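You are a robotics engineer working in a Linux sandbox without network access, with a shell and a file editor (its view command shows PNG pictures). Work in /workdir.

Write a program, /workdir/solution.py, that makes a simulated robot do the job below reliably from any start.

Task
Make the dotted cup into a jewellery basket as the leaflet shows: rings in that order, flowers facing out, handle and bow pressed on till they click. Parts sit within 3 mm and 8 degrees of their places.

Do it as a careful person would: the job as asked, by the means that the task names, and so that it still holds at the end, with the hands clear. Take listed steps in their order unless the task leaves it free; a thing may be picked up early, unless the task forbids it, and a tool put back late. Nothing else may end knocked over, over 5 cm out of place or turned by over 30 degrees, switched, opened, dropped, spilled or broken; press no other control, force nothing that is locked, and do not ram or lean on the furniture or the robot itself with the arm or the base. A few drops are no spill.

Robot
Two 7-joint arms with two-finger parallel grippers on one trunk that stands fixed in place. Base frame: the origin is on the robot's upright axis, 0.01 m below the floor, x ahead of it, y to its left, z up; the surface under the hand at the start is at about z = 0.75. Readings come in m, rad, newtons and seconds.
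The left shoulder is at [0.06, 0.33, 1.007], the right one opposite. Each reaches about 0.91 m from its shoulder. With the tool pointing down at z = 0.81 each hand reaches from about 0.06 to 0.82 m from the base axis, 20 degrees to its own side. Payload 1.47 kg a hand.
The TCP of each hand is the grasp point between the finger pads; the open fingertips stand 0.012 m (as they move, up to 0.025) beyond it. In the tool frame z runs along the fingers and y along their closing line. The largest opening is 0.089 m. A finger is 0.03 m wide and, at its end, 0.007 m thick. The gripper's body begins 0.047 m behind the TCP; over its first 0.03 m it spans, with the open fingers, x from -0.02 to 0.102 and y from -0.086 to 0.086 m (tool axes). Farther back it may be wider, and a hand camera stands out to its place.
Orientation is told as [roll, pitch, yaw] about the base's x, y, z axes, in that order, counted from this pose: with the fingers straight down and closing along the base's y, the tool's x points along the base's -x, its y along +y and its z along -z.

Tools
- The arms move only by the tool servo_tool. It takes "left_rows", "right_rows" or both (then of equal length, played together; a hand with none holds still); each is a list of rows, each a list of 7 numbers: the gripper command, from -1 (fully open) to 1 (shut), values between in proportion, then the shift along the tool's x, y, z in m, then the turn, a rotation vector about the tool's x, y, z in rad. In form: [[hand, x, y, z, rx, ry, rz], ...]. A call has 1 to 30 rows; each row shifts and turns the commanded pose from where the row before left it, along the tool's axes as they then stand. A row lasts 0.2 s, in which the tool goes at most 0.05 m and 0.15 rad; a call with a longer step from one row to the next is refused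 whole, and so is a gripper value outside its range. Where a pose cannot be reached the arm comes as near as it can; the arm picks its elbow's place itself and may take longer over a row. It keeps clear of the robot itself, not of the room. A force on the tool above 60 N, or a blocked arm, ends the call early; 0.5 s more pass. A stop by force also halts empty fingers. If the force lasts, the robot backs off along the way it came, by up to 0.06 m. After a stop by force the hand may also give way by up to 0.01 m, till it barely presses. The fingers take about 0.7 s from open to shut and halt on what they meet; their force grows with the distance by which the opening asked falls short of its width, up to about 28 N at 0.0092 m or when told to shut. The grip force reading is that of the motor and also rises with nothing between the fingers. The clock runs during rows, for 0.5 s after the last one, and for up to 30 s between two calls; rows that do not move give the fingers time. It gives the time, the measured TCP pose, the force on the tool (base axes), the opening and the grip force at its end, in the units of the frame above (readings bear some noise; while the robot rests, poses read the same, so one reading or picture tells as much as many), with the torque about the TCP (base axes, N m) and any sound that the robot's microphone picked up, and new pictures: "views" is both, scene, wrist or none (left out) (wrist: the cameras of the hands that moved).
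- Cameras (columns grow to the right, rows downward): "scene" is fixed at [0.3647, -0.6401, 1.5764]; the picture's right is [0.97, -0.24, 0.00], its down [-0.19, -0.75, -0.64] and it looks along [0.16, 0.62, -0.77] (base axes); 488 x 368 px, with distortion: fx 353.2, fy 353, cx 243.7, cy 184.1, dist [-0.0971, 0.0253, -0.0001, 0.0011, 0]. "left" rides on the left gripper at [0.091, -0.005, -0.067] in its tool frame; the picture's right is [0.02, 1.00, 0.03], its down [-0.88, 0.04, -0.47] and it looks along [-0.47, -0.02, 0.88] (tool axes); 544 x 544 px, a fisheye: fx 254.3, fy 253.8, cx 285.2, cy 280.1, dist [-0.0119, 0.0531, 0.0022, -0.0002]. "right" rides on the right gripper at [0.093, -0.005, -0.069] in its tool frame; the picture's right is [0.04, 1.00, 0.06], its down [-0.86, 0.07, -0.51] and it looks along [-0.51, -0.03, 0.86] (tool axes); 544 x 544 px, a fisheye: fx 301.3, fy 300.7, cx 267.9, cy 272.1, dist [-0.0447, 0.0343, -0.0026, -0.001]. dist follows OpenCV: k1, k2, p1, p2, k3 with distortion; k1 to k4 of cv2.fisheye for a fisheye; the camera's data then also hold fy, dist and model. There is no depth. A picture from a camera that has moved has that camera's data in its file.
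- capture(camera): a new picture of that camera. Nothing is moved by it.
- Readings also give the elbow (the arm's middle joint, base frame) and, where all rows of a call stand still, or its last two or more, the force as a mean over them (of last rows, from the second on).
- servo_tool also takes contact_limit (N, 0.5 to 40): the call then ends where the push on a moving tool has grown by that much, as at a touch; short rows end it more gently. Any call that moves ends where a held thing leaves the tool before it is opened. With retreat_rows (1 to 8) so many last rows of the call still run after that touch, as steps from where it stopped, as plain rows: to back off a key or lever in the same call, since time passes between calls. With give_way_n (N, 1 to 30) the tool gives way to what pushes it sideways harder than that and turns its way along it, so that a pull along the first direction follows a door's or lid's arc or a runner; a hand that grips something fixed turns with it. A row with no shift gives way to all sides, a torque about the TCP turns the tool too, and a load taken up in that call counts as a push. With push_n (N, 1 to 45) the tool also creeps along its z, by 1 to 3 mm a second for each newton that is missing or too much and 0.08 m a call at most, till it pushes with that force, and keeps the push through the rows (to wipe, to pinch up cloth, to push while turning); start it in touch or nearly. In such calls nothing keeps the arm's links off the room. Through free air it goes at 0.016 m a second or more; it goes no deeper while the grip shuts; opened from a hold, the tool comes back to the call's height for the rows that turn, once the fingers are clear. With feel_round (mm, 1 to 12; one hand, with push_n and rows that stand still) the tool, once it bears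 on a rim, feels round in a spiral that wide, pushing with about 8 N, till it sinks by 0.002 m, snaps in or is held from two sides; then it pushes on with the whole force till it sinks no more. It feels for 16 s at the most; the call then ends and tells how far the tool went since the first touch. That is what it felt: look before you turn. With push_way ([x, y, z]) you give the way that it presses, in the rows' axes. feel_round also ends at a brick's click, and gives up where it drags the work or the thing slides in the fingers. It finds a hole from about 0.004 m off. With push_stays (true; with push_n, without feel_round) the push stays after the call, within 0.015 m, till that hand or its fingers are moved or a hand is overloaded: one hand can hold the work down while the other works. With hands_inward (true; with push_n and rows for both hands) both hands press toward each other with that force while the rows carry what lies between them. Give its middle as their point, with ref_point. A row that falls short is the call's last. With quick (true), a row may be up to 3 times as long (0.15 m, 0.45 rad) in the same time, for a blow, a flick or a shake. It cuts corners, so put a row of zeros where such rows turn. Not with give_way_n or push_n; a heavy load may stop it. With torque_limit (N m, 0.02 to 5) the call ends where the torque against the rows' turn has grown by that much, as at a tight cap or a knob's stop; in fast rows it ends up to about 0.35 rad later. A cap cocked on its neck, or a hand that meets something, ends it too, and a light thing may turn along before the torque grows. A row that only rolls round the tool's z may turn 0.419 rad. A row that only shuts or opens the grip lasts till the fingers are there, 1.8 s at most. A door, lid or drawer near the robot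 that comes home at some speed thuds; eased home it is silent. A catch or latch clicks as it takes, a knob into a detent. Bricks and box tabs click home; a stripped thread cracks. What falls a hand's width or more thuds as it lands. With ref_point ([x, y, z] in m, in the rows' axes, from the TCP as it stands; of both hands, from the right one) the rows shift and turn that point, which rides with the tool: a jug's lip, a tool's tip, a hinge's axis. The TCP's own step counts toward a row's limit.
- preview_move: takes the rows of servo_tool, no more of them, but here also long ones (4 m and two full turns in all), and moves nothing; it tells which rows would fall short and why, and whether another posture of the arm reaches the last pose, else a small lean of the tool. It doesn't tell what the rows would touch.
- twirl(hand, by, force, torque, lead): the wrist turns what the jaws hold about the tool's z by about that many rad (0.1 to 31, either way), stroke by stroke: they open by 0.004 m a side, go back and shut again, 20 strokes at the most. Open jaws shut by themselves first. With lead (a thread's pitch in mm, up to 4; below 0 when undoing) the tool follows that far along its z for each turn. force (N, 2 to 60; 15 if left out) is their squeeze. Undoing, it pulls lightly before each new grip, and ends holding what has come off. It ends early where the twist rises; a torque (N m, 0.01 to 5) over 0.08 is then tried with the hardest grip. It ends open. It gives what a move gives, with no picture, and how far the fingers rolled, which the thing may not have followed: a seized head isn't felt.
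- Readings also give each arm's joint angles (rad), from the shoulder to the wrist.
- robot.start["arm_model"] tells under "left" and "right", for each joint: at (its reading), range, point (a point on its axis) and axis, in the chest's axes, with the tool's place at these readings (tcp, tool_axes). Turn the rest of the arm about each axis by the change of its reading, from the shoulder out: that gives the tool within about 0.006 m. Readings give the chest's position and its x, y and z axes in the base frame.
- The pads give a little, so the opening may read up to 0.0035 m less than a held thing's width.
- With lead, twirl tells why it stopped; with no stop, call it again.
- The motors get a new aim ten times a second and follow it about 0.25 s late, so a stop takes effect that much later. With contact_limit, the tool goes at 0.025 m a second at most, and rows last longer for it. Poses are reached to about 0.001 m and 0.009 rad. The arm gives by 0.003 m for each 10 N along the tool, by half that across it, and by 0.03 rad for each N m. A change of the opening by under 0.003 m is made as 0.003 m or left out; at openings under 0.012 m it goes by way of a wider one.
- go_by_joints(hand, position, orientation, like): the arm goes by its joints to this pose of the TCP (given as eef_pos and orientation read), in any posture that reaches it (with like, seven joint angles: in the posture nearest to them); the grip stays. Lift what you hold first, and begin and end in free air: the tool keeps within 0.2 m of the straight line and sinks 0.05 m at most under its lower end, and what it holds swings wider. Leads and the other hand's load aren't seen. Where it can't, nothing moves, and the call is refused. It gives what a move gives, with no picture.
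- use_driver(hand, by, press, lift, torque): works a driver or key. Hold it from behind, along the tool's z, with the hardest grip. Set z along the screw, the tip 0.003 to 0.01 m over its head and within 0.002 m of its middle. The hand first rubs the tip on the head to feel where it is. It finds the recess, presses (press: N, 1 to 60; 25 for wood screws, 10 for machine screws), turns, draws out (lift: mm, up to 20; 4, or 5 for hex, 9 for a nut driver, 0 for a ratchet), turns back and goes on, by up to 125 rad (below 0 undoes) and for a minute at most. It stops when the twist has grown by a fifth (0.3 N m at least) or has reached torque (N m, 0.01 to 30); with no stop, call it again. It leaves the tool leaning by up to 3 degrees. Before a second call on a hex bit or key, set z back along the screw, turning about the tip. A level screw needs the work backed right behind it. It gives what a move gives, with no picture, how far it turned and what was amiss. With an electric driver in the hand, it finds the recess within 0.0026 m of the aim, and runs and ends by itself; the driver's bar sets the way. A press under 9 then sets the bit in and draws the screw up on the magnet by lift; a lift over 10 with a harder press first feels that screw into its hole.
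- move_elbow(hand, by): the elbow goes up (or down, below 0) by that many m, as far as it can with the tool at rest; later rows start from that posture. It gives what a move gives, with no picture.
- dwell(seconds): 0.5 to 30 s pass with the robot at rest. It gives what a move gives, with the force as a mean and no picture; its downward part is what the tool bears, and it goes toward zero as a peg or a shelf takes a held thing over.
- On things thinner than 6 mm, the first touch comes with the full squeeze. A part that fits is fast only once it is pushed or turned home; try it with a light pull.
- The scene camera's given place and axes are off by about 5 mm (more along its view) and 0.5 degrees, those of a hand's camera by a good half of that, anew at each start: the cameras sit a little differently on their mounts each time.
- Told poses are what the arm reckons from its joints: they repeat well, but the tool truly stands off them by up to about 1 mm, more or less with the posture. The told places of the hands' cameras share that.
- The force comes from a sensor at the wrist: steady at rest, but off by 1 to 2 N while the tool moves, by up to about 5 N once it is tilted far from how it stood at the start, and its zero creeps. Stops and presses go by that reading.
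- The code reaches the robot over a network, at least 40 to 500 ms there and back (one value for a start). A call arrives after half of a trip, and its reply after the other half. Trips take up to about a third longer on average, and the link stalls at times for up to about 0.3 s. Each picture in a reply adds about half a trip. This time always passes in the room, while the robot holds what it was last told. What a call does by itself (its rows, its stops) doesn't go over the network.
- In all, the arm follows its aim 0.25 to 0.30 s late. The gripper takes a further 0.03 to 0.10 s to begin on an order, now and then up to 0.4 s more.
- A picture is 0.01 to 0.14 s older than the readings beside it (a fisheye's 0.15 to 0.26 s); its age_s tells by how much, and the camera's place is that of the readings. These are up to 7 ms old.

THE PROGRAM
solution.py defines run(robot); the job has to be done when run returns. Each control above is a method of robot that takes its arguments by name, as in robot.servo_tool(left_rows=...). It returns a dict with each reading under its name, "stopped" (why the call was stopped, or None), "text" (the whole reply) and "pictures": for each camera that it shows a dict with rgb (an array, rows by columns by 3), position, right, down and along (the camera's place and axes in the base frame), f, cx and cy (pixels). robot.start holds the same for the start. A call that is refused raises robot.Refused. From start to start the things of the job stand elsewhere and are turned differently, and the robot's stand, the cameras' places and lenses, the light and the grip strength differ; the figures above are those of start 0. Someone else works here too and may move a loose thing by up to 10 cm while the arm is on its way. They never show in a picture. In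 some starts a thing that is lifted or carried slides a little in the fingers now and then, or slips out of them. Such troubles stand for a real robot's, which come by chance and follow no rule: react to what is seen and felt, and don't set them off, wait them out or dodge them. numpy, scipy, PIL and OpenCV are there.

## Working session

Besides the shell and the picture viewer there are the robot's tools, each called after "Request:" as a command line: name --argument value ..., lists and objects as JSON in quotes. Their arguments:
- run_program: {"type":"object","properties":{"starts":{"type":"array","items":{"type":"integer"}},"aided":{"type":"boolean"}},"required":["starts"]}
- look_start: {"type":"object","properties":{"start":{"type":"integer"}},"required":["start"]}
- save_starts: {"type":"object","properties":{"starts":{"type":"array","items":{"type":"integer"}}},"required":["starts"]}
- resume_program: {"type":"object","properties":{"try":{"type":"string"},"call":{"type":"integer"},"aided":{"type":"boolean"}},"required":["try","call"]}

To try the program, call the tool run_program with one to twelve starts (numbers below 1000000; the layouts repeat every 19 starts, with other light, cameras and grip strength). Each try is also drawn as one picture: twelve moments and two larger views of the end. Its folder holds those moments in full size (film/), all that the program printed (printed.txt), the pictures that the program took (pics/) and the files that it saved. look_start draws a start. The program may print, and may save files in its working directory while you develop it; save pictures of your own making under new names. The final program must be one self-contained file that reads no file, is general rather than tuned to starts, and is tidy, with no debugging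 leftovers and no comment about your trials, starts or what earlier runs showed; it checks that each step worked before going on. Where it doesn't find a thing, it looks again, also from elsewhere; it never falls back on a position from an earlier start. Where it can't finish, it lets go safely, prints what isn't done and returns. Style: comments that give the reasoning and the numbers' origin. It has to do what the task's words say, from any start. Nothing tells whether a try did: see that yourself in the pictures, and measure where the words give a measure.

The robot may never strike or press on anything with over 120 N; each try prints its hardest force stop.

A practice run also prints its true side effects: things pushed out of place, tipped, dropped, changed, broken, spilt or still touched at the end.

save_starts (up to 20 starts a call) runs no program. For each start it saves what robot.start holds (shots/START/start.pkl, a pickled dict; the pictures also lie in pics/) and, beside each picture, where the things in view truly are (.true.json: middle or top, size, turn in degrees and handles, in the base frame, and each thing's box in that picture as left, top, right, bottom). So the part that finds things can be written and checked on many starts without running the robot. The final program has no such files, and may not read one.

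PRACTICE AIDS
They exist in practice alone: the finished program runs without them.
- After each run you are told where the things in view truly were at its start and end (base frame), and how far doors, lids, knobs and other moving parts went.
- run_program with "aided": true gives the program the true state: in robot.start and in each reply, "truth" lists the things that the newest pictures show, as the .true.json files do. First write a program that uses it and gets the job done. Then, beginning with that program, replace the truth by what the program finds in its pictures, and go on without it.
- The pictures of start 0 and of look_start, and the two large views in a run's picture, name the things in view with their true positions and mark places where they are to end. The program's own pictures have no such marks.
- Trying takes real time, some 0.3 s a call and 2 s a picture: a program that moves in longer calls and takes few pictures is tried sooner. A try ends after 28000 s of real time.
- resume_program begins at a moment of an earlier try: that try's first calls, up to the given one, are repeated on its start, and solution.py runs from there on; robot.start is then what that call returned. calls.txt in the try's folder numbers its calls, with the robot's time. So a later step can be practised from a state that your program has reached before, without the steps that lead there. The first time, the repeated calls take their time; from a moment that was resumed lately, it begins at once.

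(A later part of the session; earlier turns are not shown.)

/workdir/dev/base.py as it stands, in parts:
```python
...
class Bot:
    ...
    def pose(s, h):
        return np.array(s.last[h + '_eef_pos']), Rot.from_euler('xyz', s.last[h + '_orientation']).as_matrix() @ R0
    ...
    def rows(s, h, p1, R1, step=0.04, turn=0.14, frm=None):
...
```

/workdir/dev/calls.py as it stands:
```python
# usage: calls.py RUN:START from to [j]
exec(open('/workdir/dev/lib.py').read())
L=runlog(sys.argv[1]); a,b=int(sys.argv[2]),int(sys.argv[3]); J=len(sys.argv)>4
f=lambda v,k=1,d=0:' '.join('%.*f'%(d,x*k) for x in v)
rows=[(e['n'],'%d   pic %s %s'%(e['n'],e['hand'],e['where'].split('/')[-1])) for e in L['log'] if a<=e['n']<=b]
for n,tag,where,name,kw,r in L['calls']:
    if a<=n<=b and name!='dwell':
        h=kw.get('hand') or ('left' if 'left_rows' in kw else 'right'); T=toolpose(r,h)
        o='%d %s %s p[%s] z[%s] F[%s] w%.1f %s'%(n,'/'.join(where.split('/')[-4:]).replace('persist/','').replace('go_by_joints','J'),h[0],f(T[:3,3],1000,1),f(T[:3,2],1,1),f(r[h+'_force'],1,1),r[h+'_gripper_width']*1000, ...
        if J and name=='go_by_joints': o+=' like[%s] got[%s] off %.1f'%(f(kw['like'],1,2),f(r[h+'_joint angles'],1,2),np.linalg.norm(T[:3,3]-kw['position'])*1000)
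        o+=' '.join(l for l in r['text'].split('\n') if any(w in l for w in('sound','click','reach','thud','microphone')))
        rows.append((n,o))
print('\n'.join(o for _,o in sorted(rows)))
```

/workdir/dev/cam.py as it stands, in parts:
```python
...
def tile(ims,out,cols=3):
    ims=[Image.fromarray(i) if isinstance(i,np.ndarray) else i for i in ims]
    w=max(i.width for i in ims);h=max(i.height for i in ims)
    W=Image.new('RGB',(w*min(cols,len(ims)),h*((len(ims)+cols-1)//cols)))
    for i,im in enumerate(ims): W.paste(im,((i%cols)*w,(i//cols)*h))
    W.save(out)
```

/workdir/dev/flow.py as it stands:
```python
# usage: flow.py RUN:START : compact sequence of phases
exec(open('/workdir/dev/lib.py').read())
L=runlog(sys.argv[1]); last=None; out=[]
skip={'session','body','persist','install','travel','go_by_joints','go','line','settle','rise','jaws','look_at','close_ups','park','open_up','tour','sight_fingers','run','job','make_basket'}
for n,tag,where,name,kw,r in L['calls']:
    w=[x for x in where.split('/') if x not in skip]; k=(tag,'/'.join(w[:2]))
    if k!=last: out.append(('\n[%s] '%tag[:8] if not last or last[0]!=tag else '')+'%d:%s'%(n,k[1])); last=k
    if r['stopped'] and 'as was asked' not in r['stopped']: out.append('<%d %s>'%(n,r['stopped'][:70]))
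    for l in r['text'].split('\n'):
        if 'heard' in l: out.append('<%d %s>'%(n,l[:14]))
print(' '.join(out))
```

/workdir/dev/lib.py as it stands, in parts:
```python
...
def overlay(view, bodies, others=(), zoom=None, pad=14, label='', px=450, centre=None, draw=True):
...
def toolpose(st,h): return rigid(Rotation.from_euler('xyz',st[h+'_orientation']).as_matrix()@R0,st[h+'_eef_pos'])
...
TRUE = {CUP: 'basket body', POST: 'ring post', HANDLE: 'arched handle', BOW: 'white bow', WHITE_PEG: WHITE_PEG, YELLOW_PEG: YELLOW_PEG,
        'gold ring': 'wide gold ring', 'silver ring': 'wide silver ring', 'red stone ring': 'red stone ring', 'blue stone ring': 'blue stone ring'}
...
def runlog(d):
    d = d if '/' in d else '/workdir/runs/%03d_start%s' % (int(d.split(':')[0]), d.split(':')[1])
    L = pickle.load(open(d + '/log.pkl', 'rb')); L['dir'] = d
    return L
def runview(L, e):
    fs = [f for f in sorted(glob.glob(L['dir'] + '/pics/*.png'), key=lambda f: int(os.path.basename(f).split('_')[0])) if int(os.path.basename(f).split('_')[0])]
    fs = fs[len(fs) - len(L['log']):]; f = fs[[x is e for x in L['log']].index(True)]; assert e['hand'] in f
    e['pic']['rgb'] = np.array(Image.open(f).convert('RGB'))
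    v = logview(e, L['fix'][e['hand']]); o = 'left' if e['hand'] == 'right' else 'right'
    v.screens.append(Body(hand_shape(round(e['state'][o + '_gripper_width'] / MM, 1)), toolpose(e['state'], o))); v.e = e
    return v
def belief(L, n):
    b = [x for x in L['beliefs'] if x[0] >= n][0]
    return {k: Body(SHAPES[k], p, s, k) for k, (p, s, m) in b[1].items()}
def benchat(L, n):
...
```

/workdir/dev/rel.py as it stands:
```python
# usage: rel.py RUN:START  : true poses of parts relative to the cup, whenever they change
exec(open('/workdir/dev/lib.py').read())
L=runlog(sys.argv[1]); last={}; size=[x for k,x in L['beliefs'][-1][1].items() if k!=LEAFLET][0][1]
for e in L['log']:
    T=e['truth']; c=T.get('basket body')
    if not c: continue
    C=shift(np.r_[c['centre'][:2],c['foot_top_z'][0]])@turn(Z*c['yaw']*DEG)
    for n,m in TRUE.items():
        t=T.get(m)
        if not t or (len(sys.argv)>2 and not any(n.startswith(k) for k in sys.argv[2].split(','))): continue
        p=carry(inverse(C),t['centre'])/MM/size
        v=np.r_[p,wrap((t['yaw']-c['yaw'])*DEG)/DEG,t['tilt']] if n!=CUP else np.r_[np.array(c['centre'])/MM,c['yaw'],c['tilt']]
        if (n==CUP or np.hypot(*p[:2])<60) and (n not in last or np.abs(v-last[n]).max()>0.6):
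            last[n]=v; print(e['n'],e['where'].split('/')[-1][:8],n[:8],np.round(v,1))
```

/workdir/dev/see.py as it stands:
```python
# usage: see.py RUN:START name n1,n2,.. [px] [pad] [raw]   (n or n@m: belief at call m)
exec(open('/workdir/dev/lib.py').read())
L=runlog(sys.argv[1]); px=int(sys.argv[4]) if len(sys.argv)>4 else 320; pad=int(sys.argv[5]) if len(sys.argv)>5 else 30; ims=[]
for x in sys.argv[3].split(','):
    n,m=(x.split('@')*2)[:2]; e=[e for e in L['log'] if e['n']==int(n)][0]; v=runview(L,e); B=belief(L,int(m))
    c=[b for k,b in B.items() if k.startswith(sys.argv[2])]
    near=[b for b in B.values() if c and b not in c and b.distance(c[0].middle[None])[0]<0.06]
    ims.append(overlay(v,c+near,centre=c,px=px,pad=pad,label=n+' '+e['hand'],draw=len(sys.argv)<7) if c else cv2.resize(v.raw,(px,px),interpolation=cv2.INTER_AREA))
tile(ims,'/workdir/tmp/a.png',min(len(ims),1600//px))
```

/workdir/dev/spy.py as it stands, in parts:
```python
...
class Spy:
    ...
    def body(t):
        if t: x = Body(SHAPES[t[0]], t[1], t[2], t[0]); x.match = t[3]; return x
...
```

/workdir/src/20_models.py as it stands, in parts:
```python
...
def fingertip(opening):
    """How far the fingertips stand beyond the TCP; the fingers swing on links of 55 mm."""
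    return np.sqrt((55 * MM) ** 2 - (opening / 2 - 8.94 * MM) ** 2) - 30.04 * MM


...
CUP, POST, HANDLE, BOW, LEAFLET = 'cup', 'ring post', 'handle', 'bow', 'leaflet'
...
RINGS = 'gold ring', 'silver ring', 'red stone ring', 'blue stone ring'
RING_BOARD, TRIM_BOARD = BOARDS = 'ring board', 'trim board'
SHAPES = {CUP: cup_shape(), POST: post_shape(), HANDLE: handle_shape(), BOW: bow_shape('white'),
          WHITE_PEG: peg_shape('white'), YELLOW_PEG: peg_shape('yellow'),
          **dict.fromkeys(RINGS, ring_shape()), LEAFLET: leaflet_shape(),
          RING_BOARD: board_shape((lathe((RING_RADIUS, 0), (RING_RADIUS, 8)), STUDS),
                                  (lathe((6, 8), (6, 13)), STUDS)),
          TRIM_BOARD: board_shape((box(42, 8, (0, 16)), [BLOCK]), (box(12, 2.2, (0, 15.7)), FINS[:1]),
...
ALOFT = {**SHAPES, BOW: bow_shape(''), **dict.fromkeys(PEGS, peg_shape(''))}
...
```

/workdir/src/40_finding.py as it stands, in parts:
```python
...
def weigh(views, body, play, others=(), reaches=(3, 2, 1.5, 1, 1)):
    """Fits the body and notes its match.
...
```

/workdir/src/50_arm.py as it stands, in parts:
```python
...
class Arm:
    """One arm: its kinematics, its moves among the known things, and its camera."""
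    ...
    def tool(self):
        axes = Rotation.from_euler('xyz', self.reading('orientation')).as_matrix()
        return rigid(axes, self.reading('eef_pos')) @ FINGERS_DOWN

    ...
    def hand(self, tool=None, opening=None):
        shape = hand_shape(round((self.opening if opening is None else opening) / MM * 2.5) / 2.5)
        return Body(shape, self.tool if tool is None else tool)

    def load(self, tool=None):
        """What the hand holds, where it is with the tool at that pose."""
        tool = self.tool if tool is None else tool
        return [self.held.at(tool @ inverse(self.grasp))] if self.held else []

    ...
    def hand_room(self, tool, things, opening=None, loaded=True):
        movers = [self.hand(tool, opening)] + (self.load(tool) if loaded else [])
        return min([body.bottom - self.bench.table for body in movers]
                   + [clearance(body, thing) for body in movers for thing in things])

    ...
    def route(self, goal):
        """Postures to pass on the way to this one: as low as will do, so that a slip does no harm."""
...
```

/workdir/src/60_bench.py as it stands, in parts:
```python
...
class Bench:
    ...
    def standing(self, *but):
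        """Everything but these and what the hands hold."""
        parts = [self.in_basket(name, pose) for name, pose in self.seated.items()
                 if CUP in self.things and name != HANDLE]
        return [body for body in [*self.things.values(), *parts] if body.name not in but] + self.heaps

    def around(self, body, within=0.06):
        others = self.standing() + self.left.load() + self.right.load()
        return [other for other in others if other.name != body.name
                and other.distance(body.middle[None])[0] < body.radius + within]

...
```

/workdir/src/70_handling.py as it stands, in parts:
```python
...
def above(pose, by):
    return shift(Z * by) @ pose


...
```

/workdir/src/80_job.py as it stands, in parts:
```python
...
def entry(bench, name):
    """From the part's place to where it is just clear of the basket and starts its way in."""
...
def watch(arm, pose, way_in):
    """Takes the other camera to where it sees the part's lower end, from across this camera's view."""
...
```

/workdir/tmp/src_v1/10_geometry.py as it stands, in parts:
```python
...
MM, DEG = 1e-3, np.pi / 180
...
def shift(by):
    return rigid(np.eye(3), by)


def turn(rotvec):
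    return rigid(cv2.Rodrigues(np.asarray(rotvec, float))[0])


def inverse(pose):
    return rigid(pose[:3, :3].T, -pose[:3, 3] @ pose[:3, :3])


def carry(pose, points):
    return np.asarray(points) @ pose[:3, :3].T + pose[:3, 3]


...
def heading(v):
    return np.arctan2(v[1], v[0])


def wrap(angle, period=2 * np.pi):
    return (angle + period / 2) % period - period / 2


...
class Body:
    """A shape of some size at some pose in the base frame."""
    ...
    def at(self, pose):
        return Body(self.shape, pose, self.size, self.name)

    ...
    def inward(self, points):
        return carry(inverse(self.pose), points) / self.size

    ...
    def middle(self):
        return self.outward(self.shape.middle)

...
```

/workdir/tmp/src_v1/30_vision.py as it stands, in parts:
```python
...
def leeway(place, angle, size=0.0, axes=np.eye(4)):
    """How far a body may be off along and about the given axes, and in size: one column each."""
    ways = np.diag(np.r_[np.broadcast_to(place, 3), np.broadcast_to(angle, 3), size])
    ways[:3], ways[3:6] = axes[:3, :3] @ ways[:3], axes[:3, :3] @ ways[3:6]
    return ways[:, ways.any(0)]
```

```bash
cd /workdir; cat > dev/chk.py <<'E'
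# usage: chk.py RUN : end state relative to the cup (aided runs), mm and degrees off the seats
exec(open('/workdir/dev/lib.py').read())
for d in sorted(glob.glob('/workdir/runs/%03d_start*'%int(sys.argv[1]))):
    L=runlog(d); size=L['beliefs'][-1][3]['size']; last={}
    for e in L['log']:
        T=e['truth']; c=T.get('basket body')
        if not c: continue
        C=shift(np.r_[c['centre'][:2],c['foot_top_z'][0]])@turn(Z*c['yaw']*DEG)
        for n,m in TRUE.items():
            t=T.get(m)
            if t and n!=CUP and (n not in last or last[n][0] is not t):
                p=carry(inverse(C),t['centre'])/MM
                if n in PEGS: p[1]-=np.sign(p[1])*40.5*size
                last[n]=(t,'%s %.1f'%(n[:4],np.hypot(*p[:2]))+(' %+.0f/%d'%(wrap((t['yaw']-c['yaw'])*DEG,np.pi)/DEG,t['tilt']) if n in (*PEGS,BOW,HANDLE) else ''))
    print(d.split('start')[1],' '.join(last[n][1] for n in (POST,*RINGS,*PEGS,HANDLE,BOW)))
E
python3 dev/chk.py 20; grep "bow\|press\|SETB" runs/020_start191/notes.txt | grep -v "take\|locate" | cut -c1-110 | head -40;  grep "bow\|press\|SETB" runs/020_start190/notes.txt | grep -v "take\|locate"| cut -c1-110
```

```text
190 ring 1.0 gold 1.0 silv 2.8 red  2.2 blue 1.0 whit 0.4 +0/8 yell 0.4 +2/8 hand 0.0 +0/0 bow 0.0 +0/0
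191 ring 0.0 gold 1.4 silv 2.2 red  2.0 blue 1.0 whit 0.4 +0/8 yell 2.0 +6/9 hand 0.0 +0/0 bow 196.0 -89/89
192 ring 1.0 gold 2.2 silv 1.4 red  1.0 blue 2.0 whit 1.1 -1/8 yell 0.6 -1/8 hand 0.0 +0/0 bow 0.0 +1/0
193 ring 1.4 gold 3.0 silv 0.0 red  1.4 blue 2.0 whit 1.8 -1/8 yell 0.5 -1/8 hand 0.0 +0/0 bow 0.0 +0/0
194 ring 0.0 gold 0.0 silv 0.0 red  1.0 blue 1.4 whit 0.2 -1/8 yell 0.8 -2/8 hand 0.0 +0/0 bow 0.0 -2/0
195 ring 1.0 gold 1.4 silv 0.0 red  3.0 blue 1.0 whit 1.0 +1/8 yell 1.2 -1/8 hand 0.0 +0/0 bow 0.0 +0/0
625: press True 0.0 0.0
646: inspect bow 0.68 [ 0.73 -0.15  0.74]
662: load bow 0.74 False [ 0.7  -0.21 -0.45] [ 0.2  -2.18 -0.11]
668: load bow 0.71 False [ 0.09  0.06 -0.01] [-0.57  1.03  0.3 ]
685: inspect bow 0.61 [ 0.4  -0.2   0.74]
701: load bow 0.67 False [ 0.22 -0.39  1.27] [-0.56 -1.29  0.  ]
710: load bow 0.65 False [ 1.35 -0.37 -1.42] [ 0.69 -0.36 -0.18]
710: align bow [ -1.15  -0.69 -13.83] 1.52
714: load bow 0.69 False [ 0.46  0.19 -0.81] [-0.28  1.02  0.18]
714: align bow [-0.53 -0.01 -0.  ] 1.01
716: insert bow 1.55 False
729: press False 15.9 5.2
731: SETBACK the bow did not go home
741: load bow 0.65 False [-3.2   0.19 -1.41] [0.   1.16 0.58]
741: align bow [  1.77  -0.05 -19.18] 0.47
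745: load bow 0.7 False [ 0.37  0.22 -0.67] [-0.11 -0.37  0.32]
745: align bow [-0.35  0.13  0.  ] 0.59
747: insert bow 1.7 False
763: press False 18.9 5.1
765: SETBACK the bow did not go home
774: load bow 0.67 True [-5.68  0.5  -0.35] [ 0.4  -1.7   0.65]
795: inspect bow 0.6 [ 0.4  -0.2   0.74]
811: load bow 0.7 False [-1.38 -0.31  0.95] [ 0.24 -1.37  0.48]
821: load bow 0.66 False [ 1.98 -0.12 -1.85] [-0.09  0.74 -0.86]
821: align bow [ -3.31  -0.02 -13.69] 1.15
825: load bow 0.69 False [-0.18 -0.39  0.01] [ 0.15 -0.39  0.43]
825: align bow [ 0.22 -0.41 -0.07] 0.97
827: insert bow 1.43 False
840: press False 15.9 5.8
842: SETBACK the bow did not go home
852: load bow 0.65 True [-3.75  0.44 -2.41] [-0.17  0.07  0.06]
852: align bow [  1.55   0.63 -20.25] 0.59
856: load bow 0.69 False [ 0.66  0.23 -0.52] [-0.22 -1.14  0.29]
856: align bow [ 0.07  0.22 -0.02] 1.42
858: insert bow 1.89 False
873: press False 17.8 5.5
875: SETBACK the bow did not go home
884: load bow 0.67 False [-4.63  0.12 -0.87] [ 0.19 -2.97  1.1 ]
905: inspect bow 0.61 [ 0.4  -0.2   0.74]
921: load bow 0.73 False [-0.17 -0.36  0.23] [ 0.52 -1.28  0.4 ]
308: SETBACK the right hand gets no view of the blue stone ring
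310: SETBACK the right hand gets no view of the blue stone ring
630: press True 0.0 0.0
652: inspect bow 0.67 [ 0.72 -0.32  0.76]
668: load bow 0.57 False [-1.55  0.45  1.64] [ 0.11 -3.18 -0.76]
673: load bow 0.67 False [ 1.52  0.17 -1.01] [-0.88  2.82 -1.24]
691: inspect bow 0.57 [ 0.39 -0.2   0.75]
707: load bow 0.65 False [-1.09 -0.11  0.83] [ 0.77 -7.24  1.  ]
716: load bow 0.66 False [ 1.56 -0.08 -1.29] [-0.06  0.84 -0.27]
716: align bow [ -1.96  -0.37 -14.46] 0.99
720: load bow 0.65 False [-0.41  0.03 -0.21] [ 0.15 -0.3   0.07]
720: align bow [ 0.27 -0.25 -0.58] 0.28
722: insert bow 6.88 False
723: SETBACK the bow did not go home
733: load bow 0.65 False [0.36 0.09 0.1 ] [ 0.06  0.21 -0.04]
733: align bow [ -0.21  -0.22 -14.77] 0.23
737: load bow 0.66 False [0.26 0.18 0.32] [-0.24 -0.06  0.  ]
737: align bow [0.04 0.32 0.26] 0.39
739: insert bow 3.07 False
757: press False 25.1 5.0
759: SETBACK the bow did not go home
768: load bow 0.68 False [-0.5   0.12  0.43] [-0.28 -3.95  0.54]
788: inspect bow 0.57 [ 0.39 -0.2   0.75]
804: load bow 0.59 False [-0.02 -0.12  0.36] [-1.1  -0.32 -1.38]
814: load bow 0.65 False [ 0.33 -0.25 -0.78] [ 1.21 -1.3   0.81]
814: align bow [  3.54   0.2  -15.32] 4.33
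818: load bow 0.68 False [ 0.24  0.2  -0.2 ] [-0.13 -0.02  0.4 ]
818: align bow [0.12 0.13 0.09] 0.32
820: insert bow 1.15 False
826: press True 5.7 1.5
834: sits bow 0.64 [ 0.62 -0.11 -0.12]
```

```bash
cd /workdir && python3 dev/calls.py 20:191 715 731 | cut -c1-100 | sed 's/install.insert.//'; python3 dev/calls.py 20:190 721 723| cut -c1-100;  python3 dev/calls.py 20:190 738 758 | cut -c1-100 | awk 'NR<4||NR%3==0'; python3 dev/rel.py 20:191 bow,cup | awk '$1>700 && $1<800';  python3 dev/rel.py 20:190 bow,cup | awk '$1>700'; python3 dev/see.py 20:190 bow 719@721,720@721,736@738,737@738 400 25; cp tmp/a.png tmp/b.png; python3 dev/see.py 20:191 bow 713@715,714@715,744@746,745@746 400 25; python3 -c "
from PIL import Image
a,b=Image.open('tmp/b.png'),Image.open('tmp/a.png'); c=Image.new('RGB',(1600,800)); c.paste(a,(0,0)); c.paste(b,(0,400)); c.save('tmp/a.png')"
```

```text
715 install/align/line r p[401.7 -1.4 865.5] z[-0.9 -0.0 -0.4] F[-1.0 -1.7 -0.1] w43.5 
716 line r p[401.6 -0.7 856.0] z[-0.9 -0.0 -0.4] F[-1.0 -1.8 1.4] w43.5 stopped in ro
718 press/line r p[401.6 -0.6 855.8] z[-0.9 -0.0 -0.4] F[-1.0 -1.9 2.4] w43.5 
719 press/line r p[401.6 -0.5 855.6] z[-0.9 -0.0 -0.4] F[-0.9 -2.0 4.8] w43.5 
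720 press/line r p[401.9 -1.1 855.2] z[-0.9 -0.0 -0.4] F[-0.8 -1.8 6.9] w43.5 
721 press/line r p[402.1 -0.6 855.1] z[-0.9 -0.0 -0.4] F[-0.8 -2.5 9.0] w43.5 
722 press/line r p[402.4 -0.7 855.0] z[-0.9 -0.0 -0.4] F[-1.0 -1.7 10.8] w43.5 
723 press/line r p[402.6 -0.6 855.1] z[-0.9 -0.0 -0.4] F[-0.6 -1.9 11.0] w43.5 
724 press/line r p[402.8 -0.4 854.9] z[-0.9 -0.0 -0.4] F[-1.1 -1.8 12.9] w43.5 
725 press/line r p[402.6 -0.4 854.8] z[-0.9 -0.0 -0.4] F[-0.5 -1.7 14.9] w43.2 
726 press/line r p[402.8 0.0 854.4] z[-0.9 -0.0 -0.4] F[-0.7 -1.9 16.9] w43.5 
727 press/line r p[402.7 -0.1 853.3] z[-0.9 -0.0 -0.4] F[-0.6 -1.9 17.5] w43.5 
728 press/line r p[402.8 0.0 852.4] z[-0.9 -0.0 -0.4] F[-0.5 -2.1 17.6] w43.5 
729 press/line r p[403.0 0.5 850.8] z[-0.9 -0.0 -0.4] F[-1.1 -2.2 17.3] w43.5 
730 press/line r p[402.3 -0.5 851.3] z[-0.9 -0.0 -0.4] F[-0.3 -1.2 5.2] w43.5 
731 line r p[402.6 -1.4 865.3] z[-0.9 -0.0 -0.4] F[-0.5 -1.7 -0.2] w43.5 
721 install/align/line r p[401.6 0.2 888.0] z[-0.7 -0.0 -0.7] F[-0.1 -1.2 0.0] w44.0 
722 install/insert/line r p[402.4 0.3 883.7] z[-0.7 -0.0 -0.7] F[-0.2 -1.3 0.7] w44.0 stopped in row
723 install/insert/line r p[402.2 0.1 888.3] z[-0.7 -0.0 -0.7] F[-0.2 -1.4 -0.1] w44.0 
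738 install/align/line r p[401.6 0.1 888.4] z[-0.7 -0.0 -0.7] F[-0.1 -1.3 0.2] w44.0 
739 install/insert/line r p[401.6 0.3 880.4] z[-0.7 -0.0 -0.7] F[-0.5 -1.3 1.0] w44.0 stopped in row
741 install/insert/press/line r p[401.7 0.4 880.2] z[-0.7 -0.0 -0.7] F[-0.5 -1.7 2.6] w44.0 
744 install/insert/press/line r p[402.2 0.7 878.0] z[-0.7 -0.0 -0.7] F[-0.7 -1.8 5.0] w44.0 
747 install/insert/press/line r p[402.7 0.4 876.2] z[-0.7 -0.0 -0.7] F[-0.4 -1.2 7.4] w44.0 
750 install/insert/press/line r p[403.7 1.1 876.2] z[-0.8 -0.0 -0.7] F[-0.8 -1.7 13.8] w44.0 
753 install/insert/press/line r p[403.7 1.6 875.7] z[-0.8 -0.0 -0.7] F[-1.0 -1.6 19.4] w44.0 
756 install/insert/press/line r p[404.2 2.2 875.7] z[-0.8 -0.0 -0.7] F[-0.4 -2.0 23.4] w44.0 
709 align bow [  0.    2.1 150.    0.    2. ]
713 align bow [  0.    1.1 136.2   1.    3. ]
740 align cup [379.  -1. 756. -90.   0.]
740 align bow [  1.1  -1.1 156.3   1.    1. ]
744 align bow [  1.1   1.1 135.2   1.    1. ]
774 set_down cup [379.  -1. 756. -89.   0.]
715 align bow [ -1.    2.1 152.2   1.    7. ]
719 align bow [  0.    0.  136.6   2.    7. ]
732 align bow [  0.    0.  152.2   2.    7. ]
736 align bow [  0.    0.  136.6   2.    7. ]
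768 set_down cup [383.   0. 774. -86.   0.]
813 align bow [ -0.3  -4.2 152.2  -4.    1. ]
817 align bow [  0.    0.  136.6   0.    2. ]
833 install cup [384.   1. 774. -86.   0.]
833 install bow [ -0.    0.  125.1   0.    0. ]
```

View /workdir/tmp/a.png

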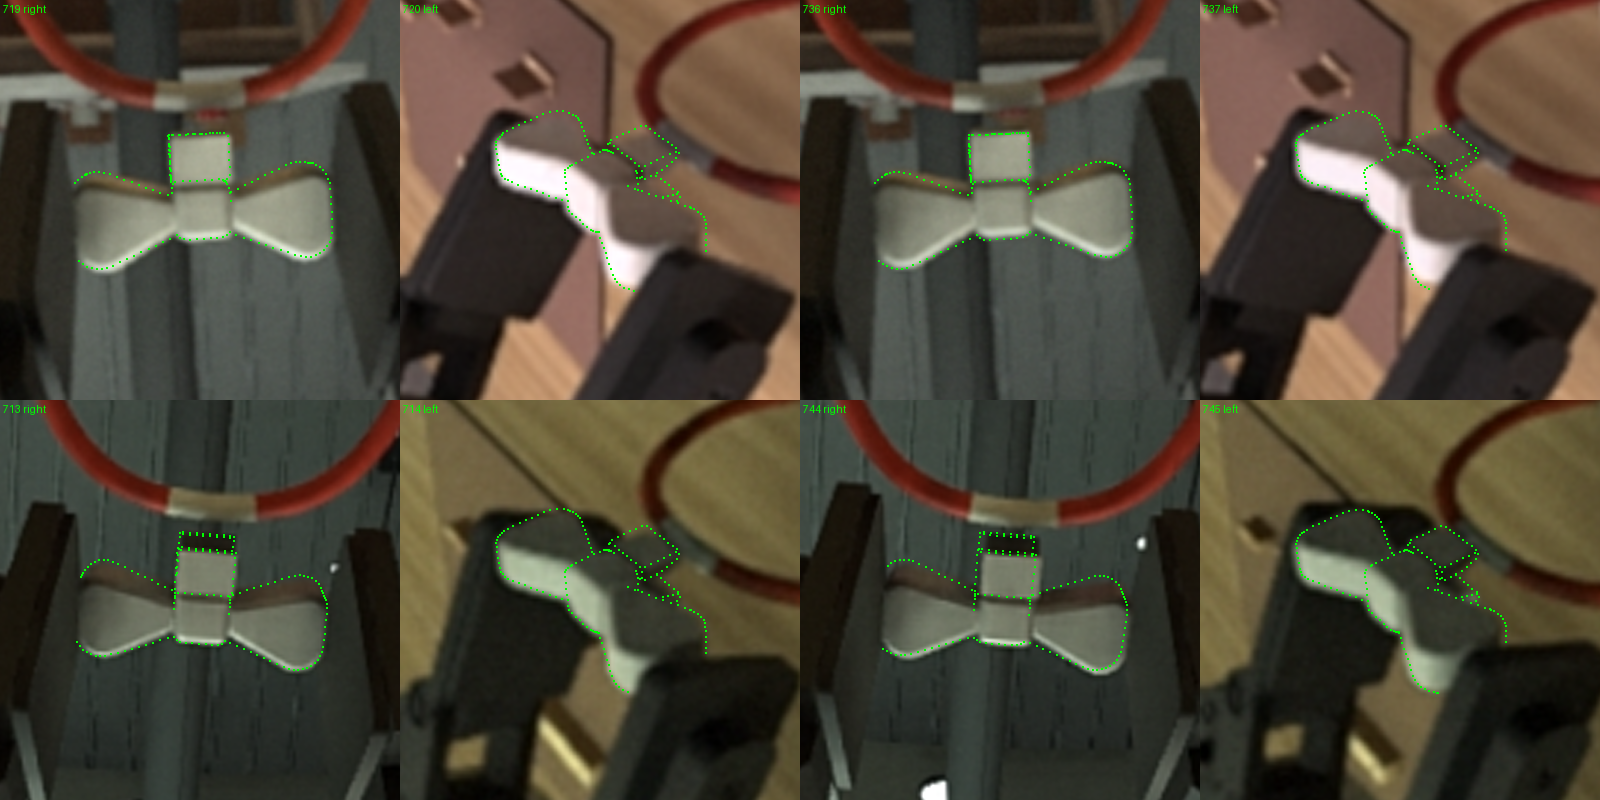

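```bash
cd /workdir && cat > dev/d4.py <<'E'
exec(open('/workdir/dev/lib.py').read())
for r,ns in [x.split('=') for x in sys.argv[1:]]:
    ns=[int(n) for n in ns.split(',')]; L=runlog(r); b=benchat(L,ns[-1]); a=[a for a in b.arms if a.held][0]; a.held.shape=ALOFT[a.held.name]
    views=[runview(L,e) for e in L['log'] if e['n'] in ns]; body,=a.load(); t=views[-1].e['truth'][TRUE[body.name]]
    pivot=a.tool@shift(Z*(fingertip(a.opening)-5*MM)); out=[]
    for ang in range(-12,13,3):
        g=body.at(pivot@turn(Y*ang*DEG)@inverse(pivot)@body.pose)
        m=weigh(views,g,leeway((2*MM,0.5*MM,2*MM),(2*DEG,0,2*DEG),axes=pivot),b.around(body))
        out.append('%.0f:%.3f'%(np.arccos(g.pose[2,2])/DEG,m))
    print(r,ns,'true',t['tilt'],*out)
E
python3 dev/d4.py 20:190=707 20:190=715,716 20:190=719,720 20:190=736,737 20:190=817,818 20:191=713,714 20:191=744,745; python3 dev/flow.py 20:190 | grep blue; python3 dev/calls.py 20:190 303 316 j | cut -c1-200; grep -B3 SETB runs/020_start192/notes.txt; python3 dev/rel.py 20:192 cup | head -8
```

```text
20:190 [707] true 90 71:0.587 74:0.626 77:0.636 80:0.659 83:0.654 86:0.636 89:0.582 92:0.532 95:0.504
20:190 [715, 716] true 7 11:0.589 8:0.625 5:0.636 2:0.648 1:0.665 4:0.657 7:0.631 10:0.607 13:0.572
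20:190 [719, 720] true 7 12:0.563 9:0.598 6:0.630 3:0.639 0:0.654 3:0.655 6:0.637 9:0.607 12:0.565
20:190 [736, 737] true 7 12:0.556 9:0.593 6:0.621 3:0.626 0:0.657 3:0.651 6:0.634 9:0.602 12:0.569
20:190 [817, 818] true 2 12:0.523 9:0.561 6:0.612 3:0.656 0:0.685 3:0.654 6:0.598 9:0.537 12:0.482
20:191 [713, 714] true 3 11:0.558 8:0.579 5:0.616 2:0.667 1:0.692 4:0.671 7:0.629 10:0.604 13:0.584
20:191 [744, 745] true 1 13:0.572 10:0.598 7:0.636 4:0.681 1:0.696 2:0.681 5:0.634 8:0.590 11:0.552
[blue sto] 282:pick_up/inspect 292:pick_up/take 307:bring 309:draw_back 310:bring 311:draw_back 312:draw_back/set_down 321:draw_back 324:pick_up/inspect 337:pick_up/take 352:bring 354:watch 356:align 364:insert 366:insert/let_go 369: 
303 install/pick_up/take/line l p[623.2 165.5 804.7] z[0.0 -0.0 -1.0] F[0.4 -0.4 -0.3] w21.6 
304 pick_up/take/rise/line l p[623.8 165.3 828.8] z[0.0 -0.0 -1.0] F[0.1 -0.7 -0.4] w21.6 
306   pic left take
307 install/bring/rise/line l p[623.2 165.4 840.0] z[0.0 -0.0 -1.0] F[0.5 -0.6 -0.2] w21.6 
308 bring/go/travel/J l p[379.6 -2.5 846.9] z[0.0 -0.0 -1.0] F[0.2 -0.4 0.1] w21.1  like[0.80 0.14 0.00 2.25 0.00 0.74 -0.24] got[0.78 0.14 0.03 2.25 -0.01 0.75 -0.23] off 0.7
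310 bring/go/travel/J l p[380.6 -2.9 846.7] z[0.0 -0.0 -1.0] F[0.4 -0.4 -0.1] w21.1  like[0.80 0.14 0.00 2.25 0.00 0.74 -0.24] got[0.78 0.14 0.03 2.25 -0.01 0.75 -0.23] off 0.5
312 bring/go/travel/J l p[624.2 165.2 829.6] z[0.0 -0.0 -1.0] F[0.6 -0.7 0.2] w21.1  like[0.28 0.53 0.00 1.74 0.01 0.85 -0.27] got[0.28 0.53 0.01 1.73 0.00 0.86 -0.27] off 0.4
314   pic left set_down
315 draw_back/set_down/line l p[623.8 165.2 829.4] z[0.0 -0.0 -1.0] F[0.2 -0.4 0.0] w21.1 
316 draw_back/set_down/line l p[624.0 165.3 795.4] z[0.0 -0.0 -1.0] F[0.5 -0.4 0.2] w21.1 
87: take cup 0.67 [ 0.25  0.36 -0.11]
93: load cup 0.73 False [-0.21  0.22 -0.76] [ 0.44  0.8  -1.65]
96: load cup 0.74 False [-0.43  0.05 -0.09] [ 0.06 -0.12 -0.05]
123: SETBACK the cup is not where it was
8 sight_fi cup [689. -93. 758. -87.   0.]
93 take cup [688. -92. 775. -85.   1.]
96 set_down cup [379.   0. 775. -90.   1.]
109 close_up cup [369. -55. 758. -90.   0.]
173 take cup [369. -54. 774. -89.   1.]
176 set_down cup [379.   0. 774. -90.   1.]
189 close_up cup [379.   1. 758. -89.   0.]
698 install cup [379.   2. 758. -89.   0.]
```

```bash
cd /workdir && cat > dev/d5.py <<'E'
exec(open('/workdir/dev/lib.py').read())
ims=[]
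for r,n,m in (('20:190',707,705),('20:191',701,699),('20:194',0,0),('20:193',0,0)):
    L=runlog(r)
    if not n: n=[e['n'] for e in L['log'] if e['tag']==BOW and e['where'].endswith('take')][-1]; m=n-2
    b=benchat(L,n); a=b.right; a.grasp=benchat(L,m).right.grasp; a.held.shape=ALOFT[BOW]; v=runview(L,[e for e in L['log'] if e['n']==n][0]); body,=a.load()
    weigh([v],body,leeway(2*MM,0)); print(np.arccos(body.pose[2,2])/DEG, v.e['truth']['white bow']['tilt'],body.match, np.round(body.inward(v.eye)/MM))
    ims+=[overlay(v,[body],px=640,pad=4).crop((0,110,640,530))]
tile(ims,'tmp/a.png',2)
E
python3 dev/d5.py
```

```text
89.96645357892146 90 0.5153955026185225 [   3. -140.  -16.]
89.62138093019438 90 0.6618277950981445 [   3. -129.  -45.]
89.34554266530635 90 0.6950715426738017 [  -1. -114.    7.]
90.1741917234671 90 0.6000080061523713 [   4. -123.  -18.]
```

View /workdir/tmp/a.png

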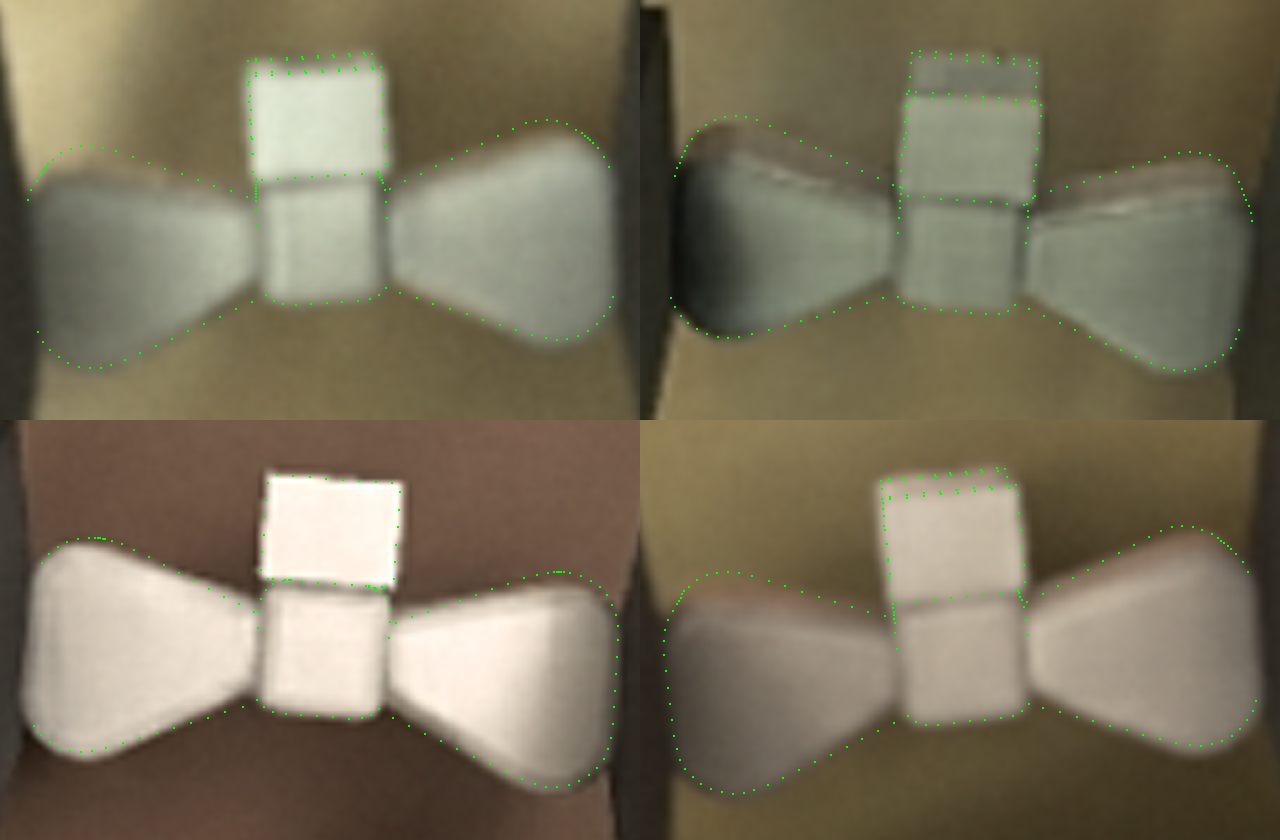

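```bash
cd /workdir && cat > dev/d6.py <<'E'
# true pose of held parts against the rigid prediction from the first grasp (R) and against the belief (B)
exec(open('/workdir/dev/lib.py').read())
for run in sys.argv[1:]:
  for d in sorted(glob.glob('/workdir/runs/%03d_start*'%int(run))):
    L=runlog(d); first={}; out=[]; E={e['n']:e for e in L['log']}; rows={}
    for n,_,_,S in L['beliefs']:
        for h,a in S['arms'].items():
            if not a['held']: first.pop(h,None); continue
            g,n0=first.setdefault(h,(a['grasp'],n)); name=a['held'][0]; e=E.get(n)
            if e and e['where'].endswith('align') and e['hand']!=h:
                t=e['truth'][TRUE[name]]; r=[]
                for G in (g,a['grasp']):
                    b=Body(SHAPES[name],toolpose(e['state'],h)@inverse(G),S['size'])
                    r+=[np.linalg.norm(b.middle-t['centre'])/MM,np.arccos(b.pose[2,2])/DEG-t['tilt'],wrap(heading(b.pose[:3,0])-t['yaw']*DEG,np.pi)/DEG*(name in (*PEGS,BOW,HANDLE))]
                rows[n0]='%s R%.1f,%+.0f,%+.0f B%.1f,%+.0f,%+.0f'%(name[:3],*r) if name in (*PEGS,BOW,HANDLE) or np.abs(r).max()>2 else ''
    print(d.split('start')[1],' | '.join(filter(None,rows.values())))
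E
python3 dev/d6.py 18 20
```

```text
10 whi R1.4,+0,+0 B0.4,-1,-1 | yel R1.4,+0,+0 B0.5,-0,+2 | han R2.1,+0,+0 B1.3,-1,+0 | bow R1.3,+0,-0 B1.3,-2,-0
3 whi R0.8,+0,-0 B0.6,+2,+2
190 whi R0.6,+0,-1 B1.0,+1,-1 | yel R0.5,+1,+1 B1.0,-1,+2 | han R2.2,+0,-0 B1.0,+0,-1 | bow R0.7,-0,-1 B0.6,-7,-2 | bow R0.7,+0,-0 B0.3,-2,-0
191 whi R0.4,-0,-0 B1.9,-0,+1 | yel R0.3,+1,-1 B0.6,+1,+2 | han R1.1,-0,-1 B0.9,-0,-0 | bow R2.9,+0,-1 B0.9,-0,-1 | bow R4.7,+1,-1 B0.3,+0,-1 | bow R1.5,+1,-0 B0.6,+1,+0
192 whi R1.1,-0,+0 B1.2,+0,+4 | yel R1.8,-0,-0 B1.3,-0,+2 | han R5.5,+1,+0 B1.0,+0,+0 | bow R1.9,-0,+0 B0.9,-1,+0
193 whi R0.9,-0,-1 B0.6,-0,-1 | yel R0.9,+1,-0 B1.2,+1,+3 | han R0.6,+1,+0 B0.5,+0,-0 | bow R1.3,-0,+0 B0.5,-3,-1
194 whi R1.3,+1,+0 B0.8,-0,+2 | yel R2.7,+3,+0 B1.7,-0,+2 | han R4.9,+0,-1 B2.0,+0,-1 | bow R4.6,+1,+0 B1.1,-1,+2
195 whi R2.7,+3,-0 B0.9,-0,+1 | yel R0.5,+0,-1 B0.8,+2,+2 | han R5.7,+0,-0 B0.7,+0,-0 | bow R0.7,-0,-0 B0.2,-1,-0
```

```bash
cd /workdir && python3 - <<'E'
exec(open('/workdir/dev/lib.py').read())
L=runlog('20:194'); last=None
for e in L['log']:
    t=e['truth'].get('trim board')
    if t and t['centre']!=last: last=t['centre']; print(e['n'],e['tag'],e['where'].split('/')[-1],last,t['yaw'])
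L=runlog('20:190'); b=benchat(L,308); a=b.left
def trav(self,q):
    r=self.route(q); print('route',r is not None, np.round(q,1)); return r is not None
Arm.travel=trav; Arm.open_up=lambda s:0
hov=entry(b,a.held.name)[2]+0.015
try: watch(a,above(a.load()[0].pose,-hov),entry(b,a.held.name))
except Setback as e: print(e)
print(np.round((a.tool@a.bracket)[:3,3],2))
E
```

```text
7  sight_fingers [0.578, -0.294, 0.763] -109.0
565 yellow flower peg take [0.579, -0.297, 0.763] -109.0
691 bow take [0.583, -0.294, 0.763] -110.0
route True [0.1 0.3 0.  2.6 2.  1.3 2.9]
[ 0.43 -0.08  0.91]
```

```bash
cd /workdir && python3 dev/calls.py 20:194 553 565 | cut -c1-110;python3 dev/flow.py 20:194 | tail -2;  python3 dev/calls.py 20:194 680 691 | cut -c1-110; python3 dev/see.py 20:194 yell 557@558,565@566 500 80; cp tmp/a.png tmp/b.png
```

```text
554   pic right take_hold
555 pick_up/take/take_hold/line r p[562.5 -412.4 822.6] z[0.6 0.3 -0.7] F[0.1 -0.3 0.0] w18.0 
556 pick_up/take/take_hold/line r p[562.1 -412.3 796.4] z[0.6 0.3 -0.7] F[0.1 -0.2 0.1] w18.0 
558   pic right take_hold
559 pick_up/take/take_hold/line r p[562.0 -412.3 796.5] z[0.6 0.3 -0.7] F[0.1 -0.2 0.2] w18.0 
560 pick_up/take/take_hold/line r p[561.9 -412.3 782.2] z[0.6 0.3 -0.7] F[-0.8 -0.4 2.4] w18.0 
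561 pick_up/take/take_hold/jaws r p[561.8 -412.4 781.9] z[0.6 0.3 -0.7] F[-0.2 0.3 0.9] w8.7 
562 install/pick_up/take/line r p[562.1 -412.4 798.0] z[0.6 0.3 -0.7] F[0.0 -0.3 0.1] w8.7 
563 pick_up/take/rise/line r p[561.6 -412.4 822.3] z[0.6 0.3 -0.7] F[0.1 -0.1 0.0] w8.7 
565   pic right take
[handle] 589:pick_up/inspect 604:pick_up/take 619:bring 623:watch 625:align 633:insert 634:insert/press <636 heard: snap> 638:insert/let_go 641: 
[bow] 645:pick_up/inspect 676:pick_up/take 692:bring 695:watch 697:align 705:insert 706:insert/press <708 heard: snap> 710:insert/let_go 713: 717:draw_back
680   pic right take_hold
681 pick_up/take/take_hold/line r p[558.1 -275.9 819.9] z[-0.3 0.6 -0.7] F[-0.3 -0.2 -0.1] w59.7 
682 pick_up/take/take_hold/line r p[557.5 -274.6 794.4] z[-0.3 0.6 -0.7] F[-0.5 -0.1 0.0] w59.7 
684   pic right take_hold
685 pick_up/take/take_hold/line r p[557.5 -275.9 794.5] z[-0.3 0.6 -0.7] F[-0.3 0.0 0.0] w59.7 
686 pick_up/take/take_hold/line r p[558.0 -275.8 779.5] z[-0.3 0.6 -0.7] F[-0.3 -0.2 0.0] w59.7 
687 pick_up/take/take_hold/jaws r p[558.8 -275.5 780.9] z[-0.3 0.6 -0.7] F[0.4 0.0 3.1] w49.5 
688 install/pick_up/take/line r p[557.6 -275.7 795.3] z[-0.3 0.6 -0.7] F[-0.4 -0.2 -0.3] w49.5 
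689 pick_up/take/rise/line r p[557.6 -275.2 819.8] z[-0.3 0.6 -0.7] F[-0.4 -0.1 -0.3] w49.5 
691   pic right takeTraceback (most recent call last):
  File "/workdir/dev/see.py", line 5, in <module>
    n,m=(x.split('@')*2)[:2]; e=[e for e in L['log'] if e['n']==int(n)][0]; v=runview(L,e); B=belief(L,int(m))
                                ~~~~~~~~~~~~~~~~~~~~~~~~~~~~~~~~~~~~~~~^^^
IndexError: list index out of range
```

```bash
cd /workdir && cat > dev/d7.py <<'E'
# at each grip: believed room of the hand, and the force change at the end of descent and after closing
exec(open('/workdir/dev/lib.py').read())
for run in sys.argv[1:]:
  for d in sorted(glob.glob('/workdir/runs/%03d_start*'%int(run))):
    L=runlog(d); C=L['calls']; out=[]
    for k,(n,tag,where,name,kw,r) in enumerate(C):
        h='left' if 'left_rows' in kw else 'right'
        if where.endswith('take_hold/jaws') and kw[h+'_rows'][0][0]==1:
            F=[np.linalg.norm(np.array(C[j][5][h+'_force'])-C[k-2][5][h+'_force']) for j in (k-1,k)]
            if max(F)>1.2:
                b=benchat(L,n-1); a=getattr(b,h); T=toolpose(r,h); hand=a.hand(a.aim,r[h+'_gripper_width']); t=L['log'][-1]['truth']
                out.append('%d %s F%.1f,%.1f room %.1f bottom-board %.1f board err %.1f lean %.0f'%(n,tag[:4],*F,a.hand_room(a.aim,b.standing(tag),r[h+'_gripper_width'],False)/MM,(hand.bottom-b.things[TRIM_BOARD].pose[2,3])/MM-5*b.size,(b.things[TRIM_BOARD].pose[2,3]-t['trim board']['foot_top_z'][0])/MM,np.arccos(-T[2,2])/DEG))
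    print(d.split('start')[1],' | '.join(out))
E
python3 dev/d7.py 18 20
```

```text
10 739 bow F0.2,2.3 room 1.2 bottom-board 1.2 board err -2.4 lean 45
3 
190 800 bow F0.2,3.3 room 1.0 bottom-board -3.2 board err -0.1 lean 24
191 697 bow F0.4,3.1 room 0.9 bottom-board -3.7 board err -0.4 lean 24 | 807 bow F0.1,2.7 room 0.9 bottom-board -3.7 board err -0.4 lean 24 | 917 bow F0.2,3.5 room 0.8 bottom-board -3.7 board err -0.4 lean 45
192 617 yell F1.7,3.6 room 1.9 bottom-board 1.9 board err -1.8 lean 45
193 717 bow F0.5,2.4 room 1.1 bottom-board 1.1 board err 0.8 lean 24
194 561 yell F2.4,0.9 room 1.8 bottom-board 1.8 board err -1.6 lean 45 | 687 bow F0.2,3.2 room 1.0 bottom-board 1.0 board err -1.6 lean 45
195 782 bow F0.3,2.6 room 0.8 bottom-board 0.8 board err -0.2 lean 24
```

```bash
cd /workdir && python3 - <<'E'
exec(open('/workdir/dev/lib.py').read())
for d in sorted(glob.glob('/workdir/runs/01[8]_start*')+glob.glob('/workdir/runs/020_start*')):
    L=runlog(d); out=[]; S=L['beliefs'][-1][3]; T=L['log'][-1]['truth']; T0=[e for e in L['log'] if 'gauge' in e['where']][0]['truth']
    sz=T['trim board']['size'][1]/0.26
    tab=np.mean([T0['trim board']['foot_top_z'][0],T0['basket body']['centre'][2]-0.0254*sz,T0['basket body']['foot_top_z'][1]-0.0508*sz,T0['wide gold ring']['centre'][2]-0.016*sz,T0['wide gold ring']['foot_top_z'][0]-0.013*sz,T0['wide gold ring']['foot_top_z'][1]-0.019*sz])
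    for e in [e for e in L['log'] if e['where'].endswith('take/take_hold')][1::2]:
        if e['tag']: out.append('%s %+.1f'%(e['tag'][:3],(belief(L,e['n'])[e['tag']].middle[2]-e['truth'][TRUE[e['tag']]]['centre'][2])/MM))
    print(d.split('start')[1],'table %+.1f size %+.3f boards %+.1f %+.1f'%((S['table']-tab)/MM,S['size']-sz,*[(S['things'][k][1][2,3]-tab)/MM for k in BOARDS]),*out)
E
```

```text
10 table -0.6 size +0.001 boards -1.1 -2.2 rin -0.5 gol -0.7 blu -0.2 red -0.4 sil -0.5 whi -0.4 yel -0.6 yel -0.1 han -0.6 bow -1.3
3 table -0.2 size -0.000 boards -1.0 -0.6 rin -0.1 gol -0.3 blu -0.0 red +0.0 sil -0.1 whi -0.0 whi -0.1 whi -0.6
190 table +0.1 size -0.002 boards -0.4 -0.5 rin +0.1 gol -0.2 blu +0.1 blu +0.0 red -0.3 sil -0.4 whi +0.4 yel -0.4 han -0.1 bow -0.5 bow -0.9 bow -0.7
191 table -0.2 size +0.001 boards -1.4 -0.4 rin -0.2 gol -0.1 blu -0.4 red -0.2 sil -0.7 whi +0.1 yel +0.0 han +0.4 bow -0.2 bow -0.6 bow -0.7 bow -0.8
192 table -0.8 size +0.001 boards -0.4 -2.0 rin -0.8 gol -1.1 blu -0.6 red -0.6 sil -0.7 whi -0.2 yel -0.4 han -0.9 bow -1.2
193 table +0.1 size -0.002 boards -0.2 +0.3 rin +0.4 gol +0.2 blu +0.8 red +0.7 sil +0.4 whi +0.2 yel +0.4 yel -0.3 han +0.4 bow -0.1 bow -0.2
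194 table -0.6 size +0.007 boards -1.1 -1.4 rin -0.2 gol -0.3 blu -0.0 red -0.4 sil -0.4 whi -0.8 yel -0.8 han +0.0 bow -1.2
195 table -0.1 size +0.003 boards -0.6 -0.3 rin -0.4 gol -0.2 blu +0.1 red -0.1 sil +0.0 whi -0.4 whi -0.1 yel -0.2 yel -0.5 han +0.8 bow -0.9
```

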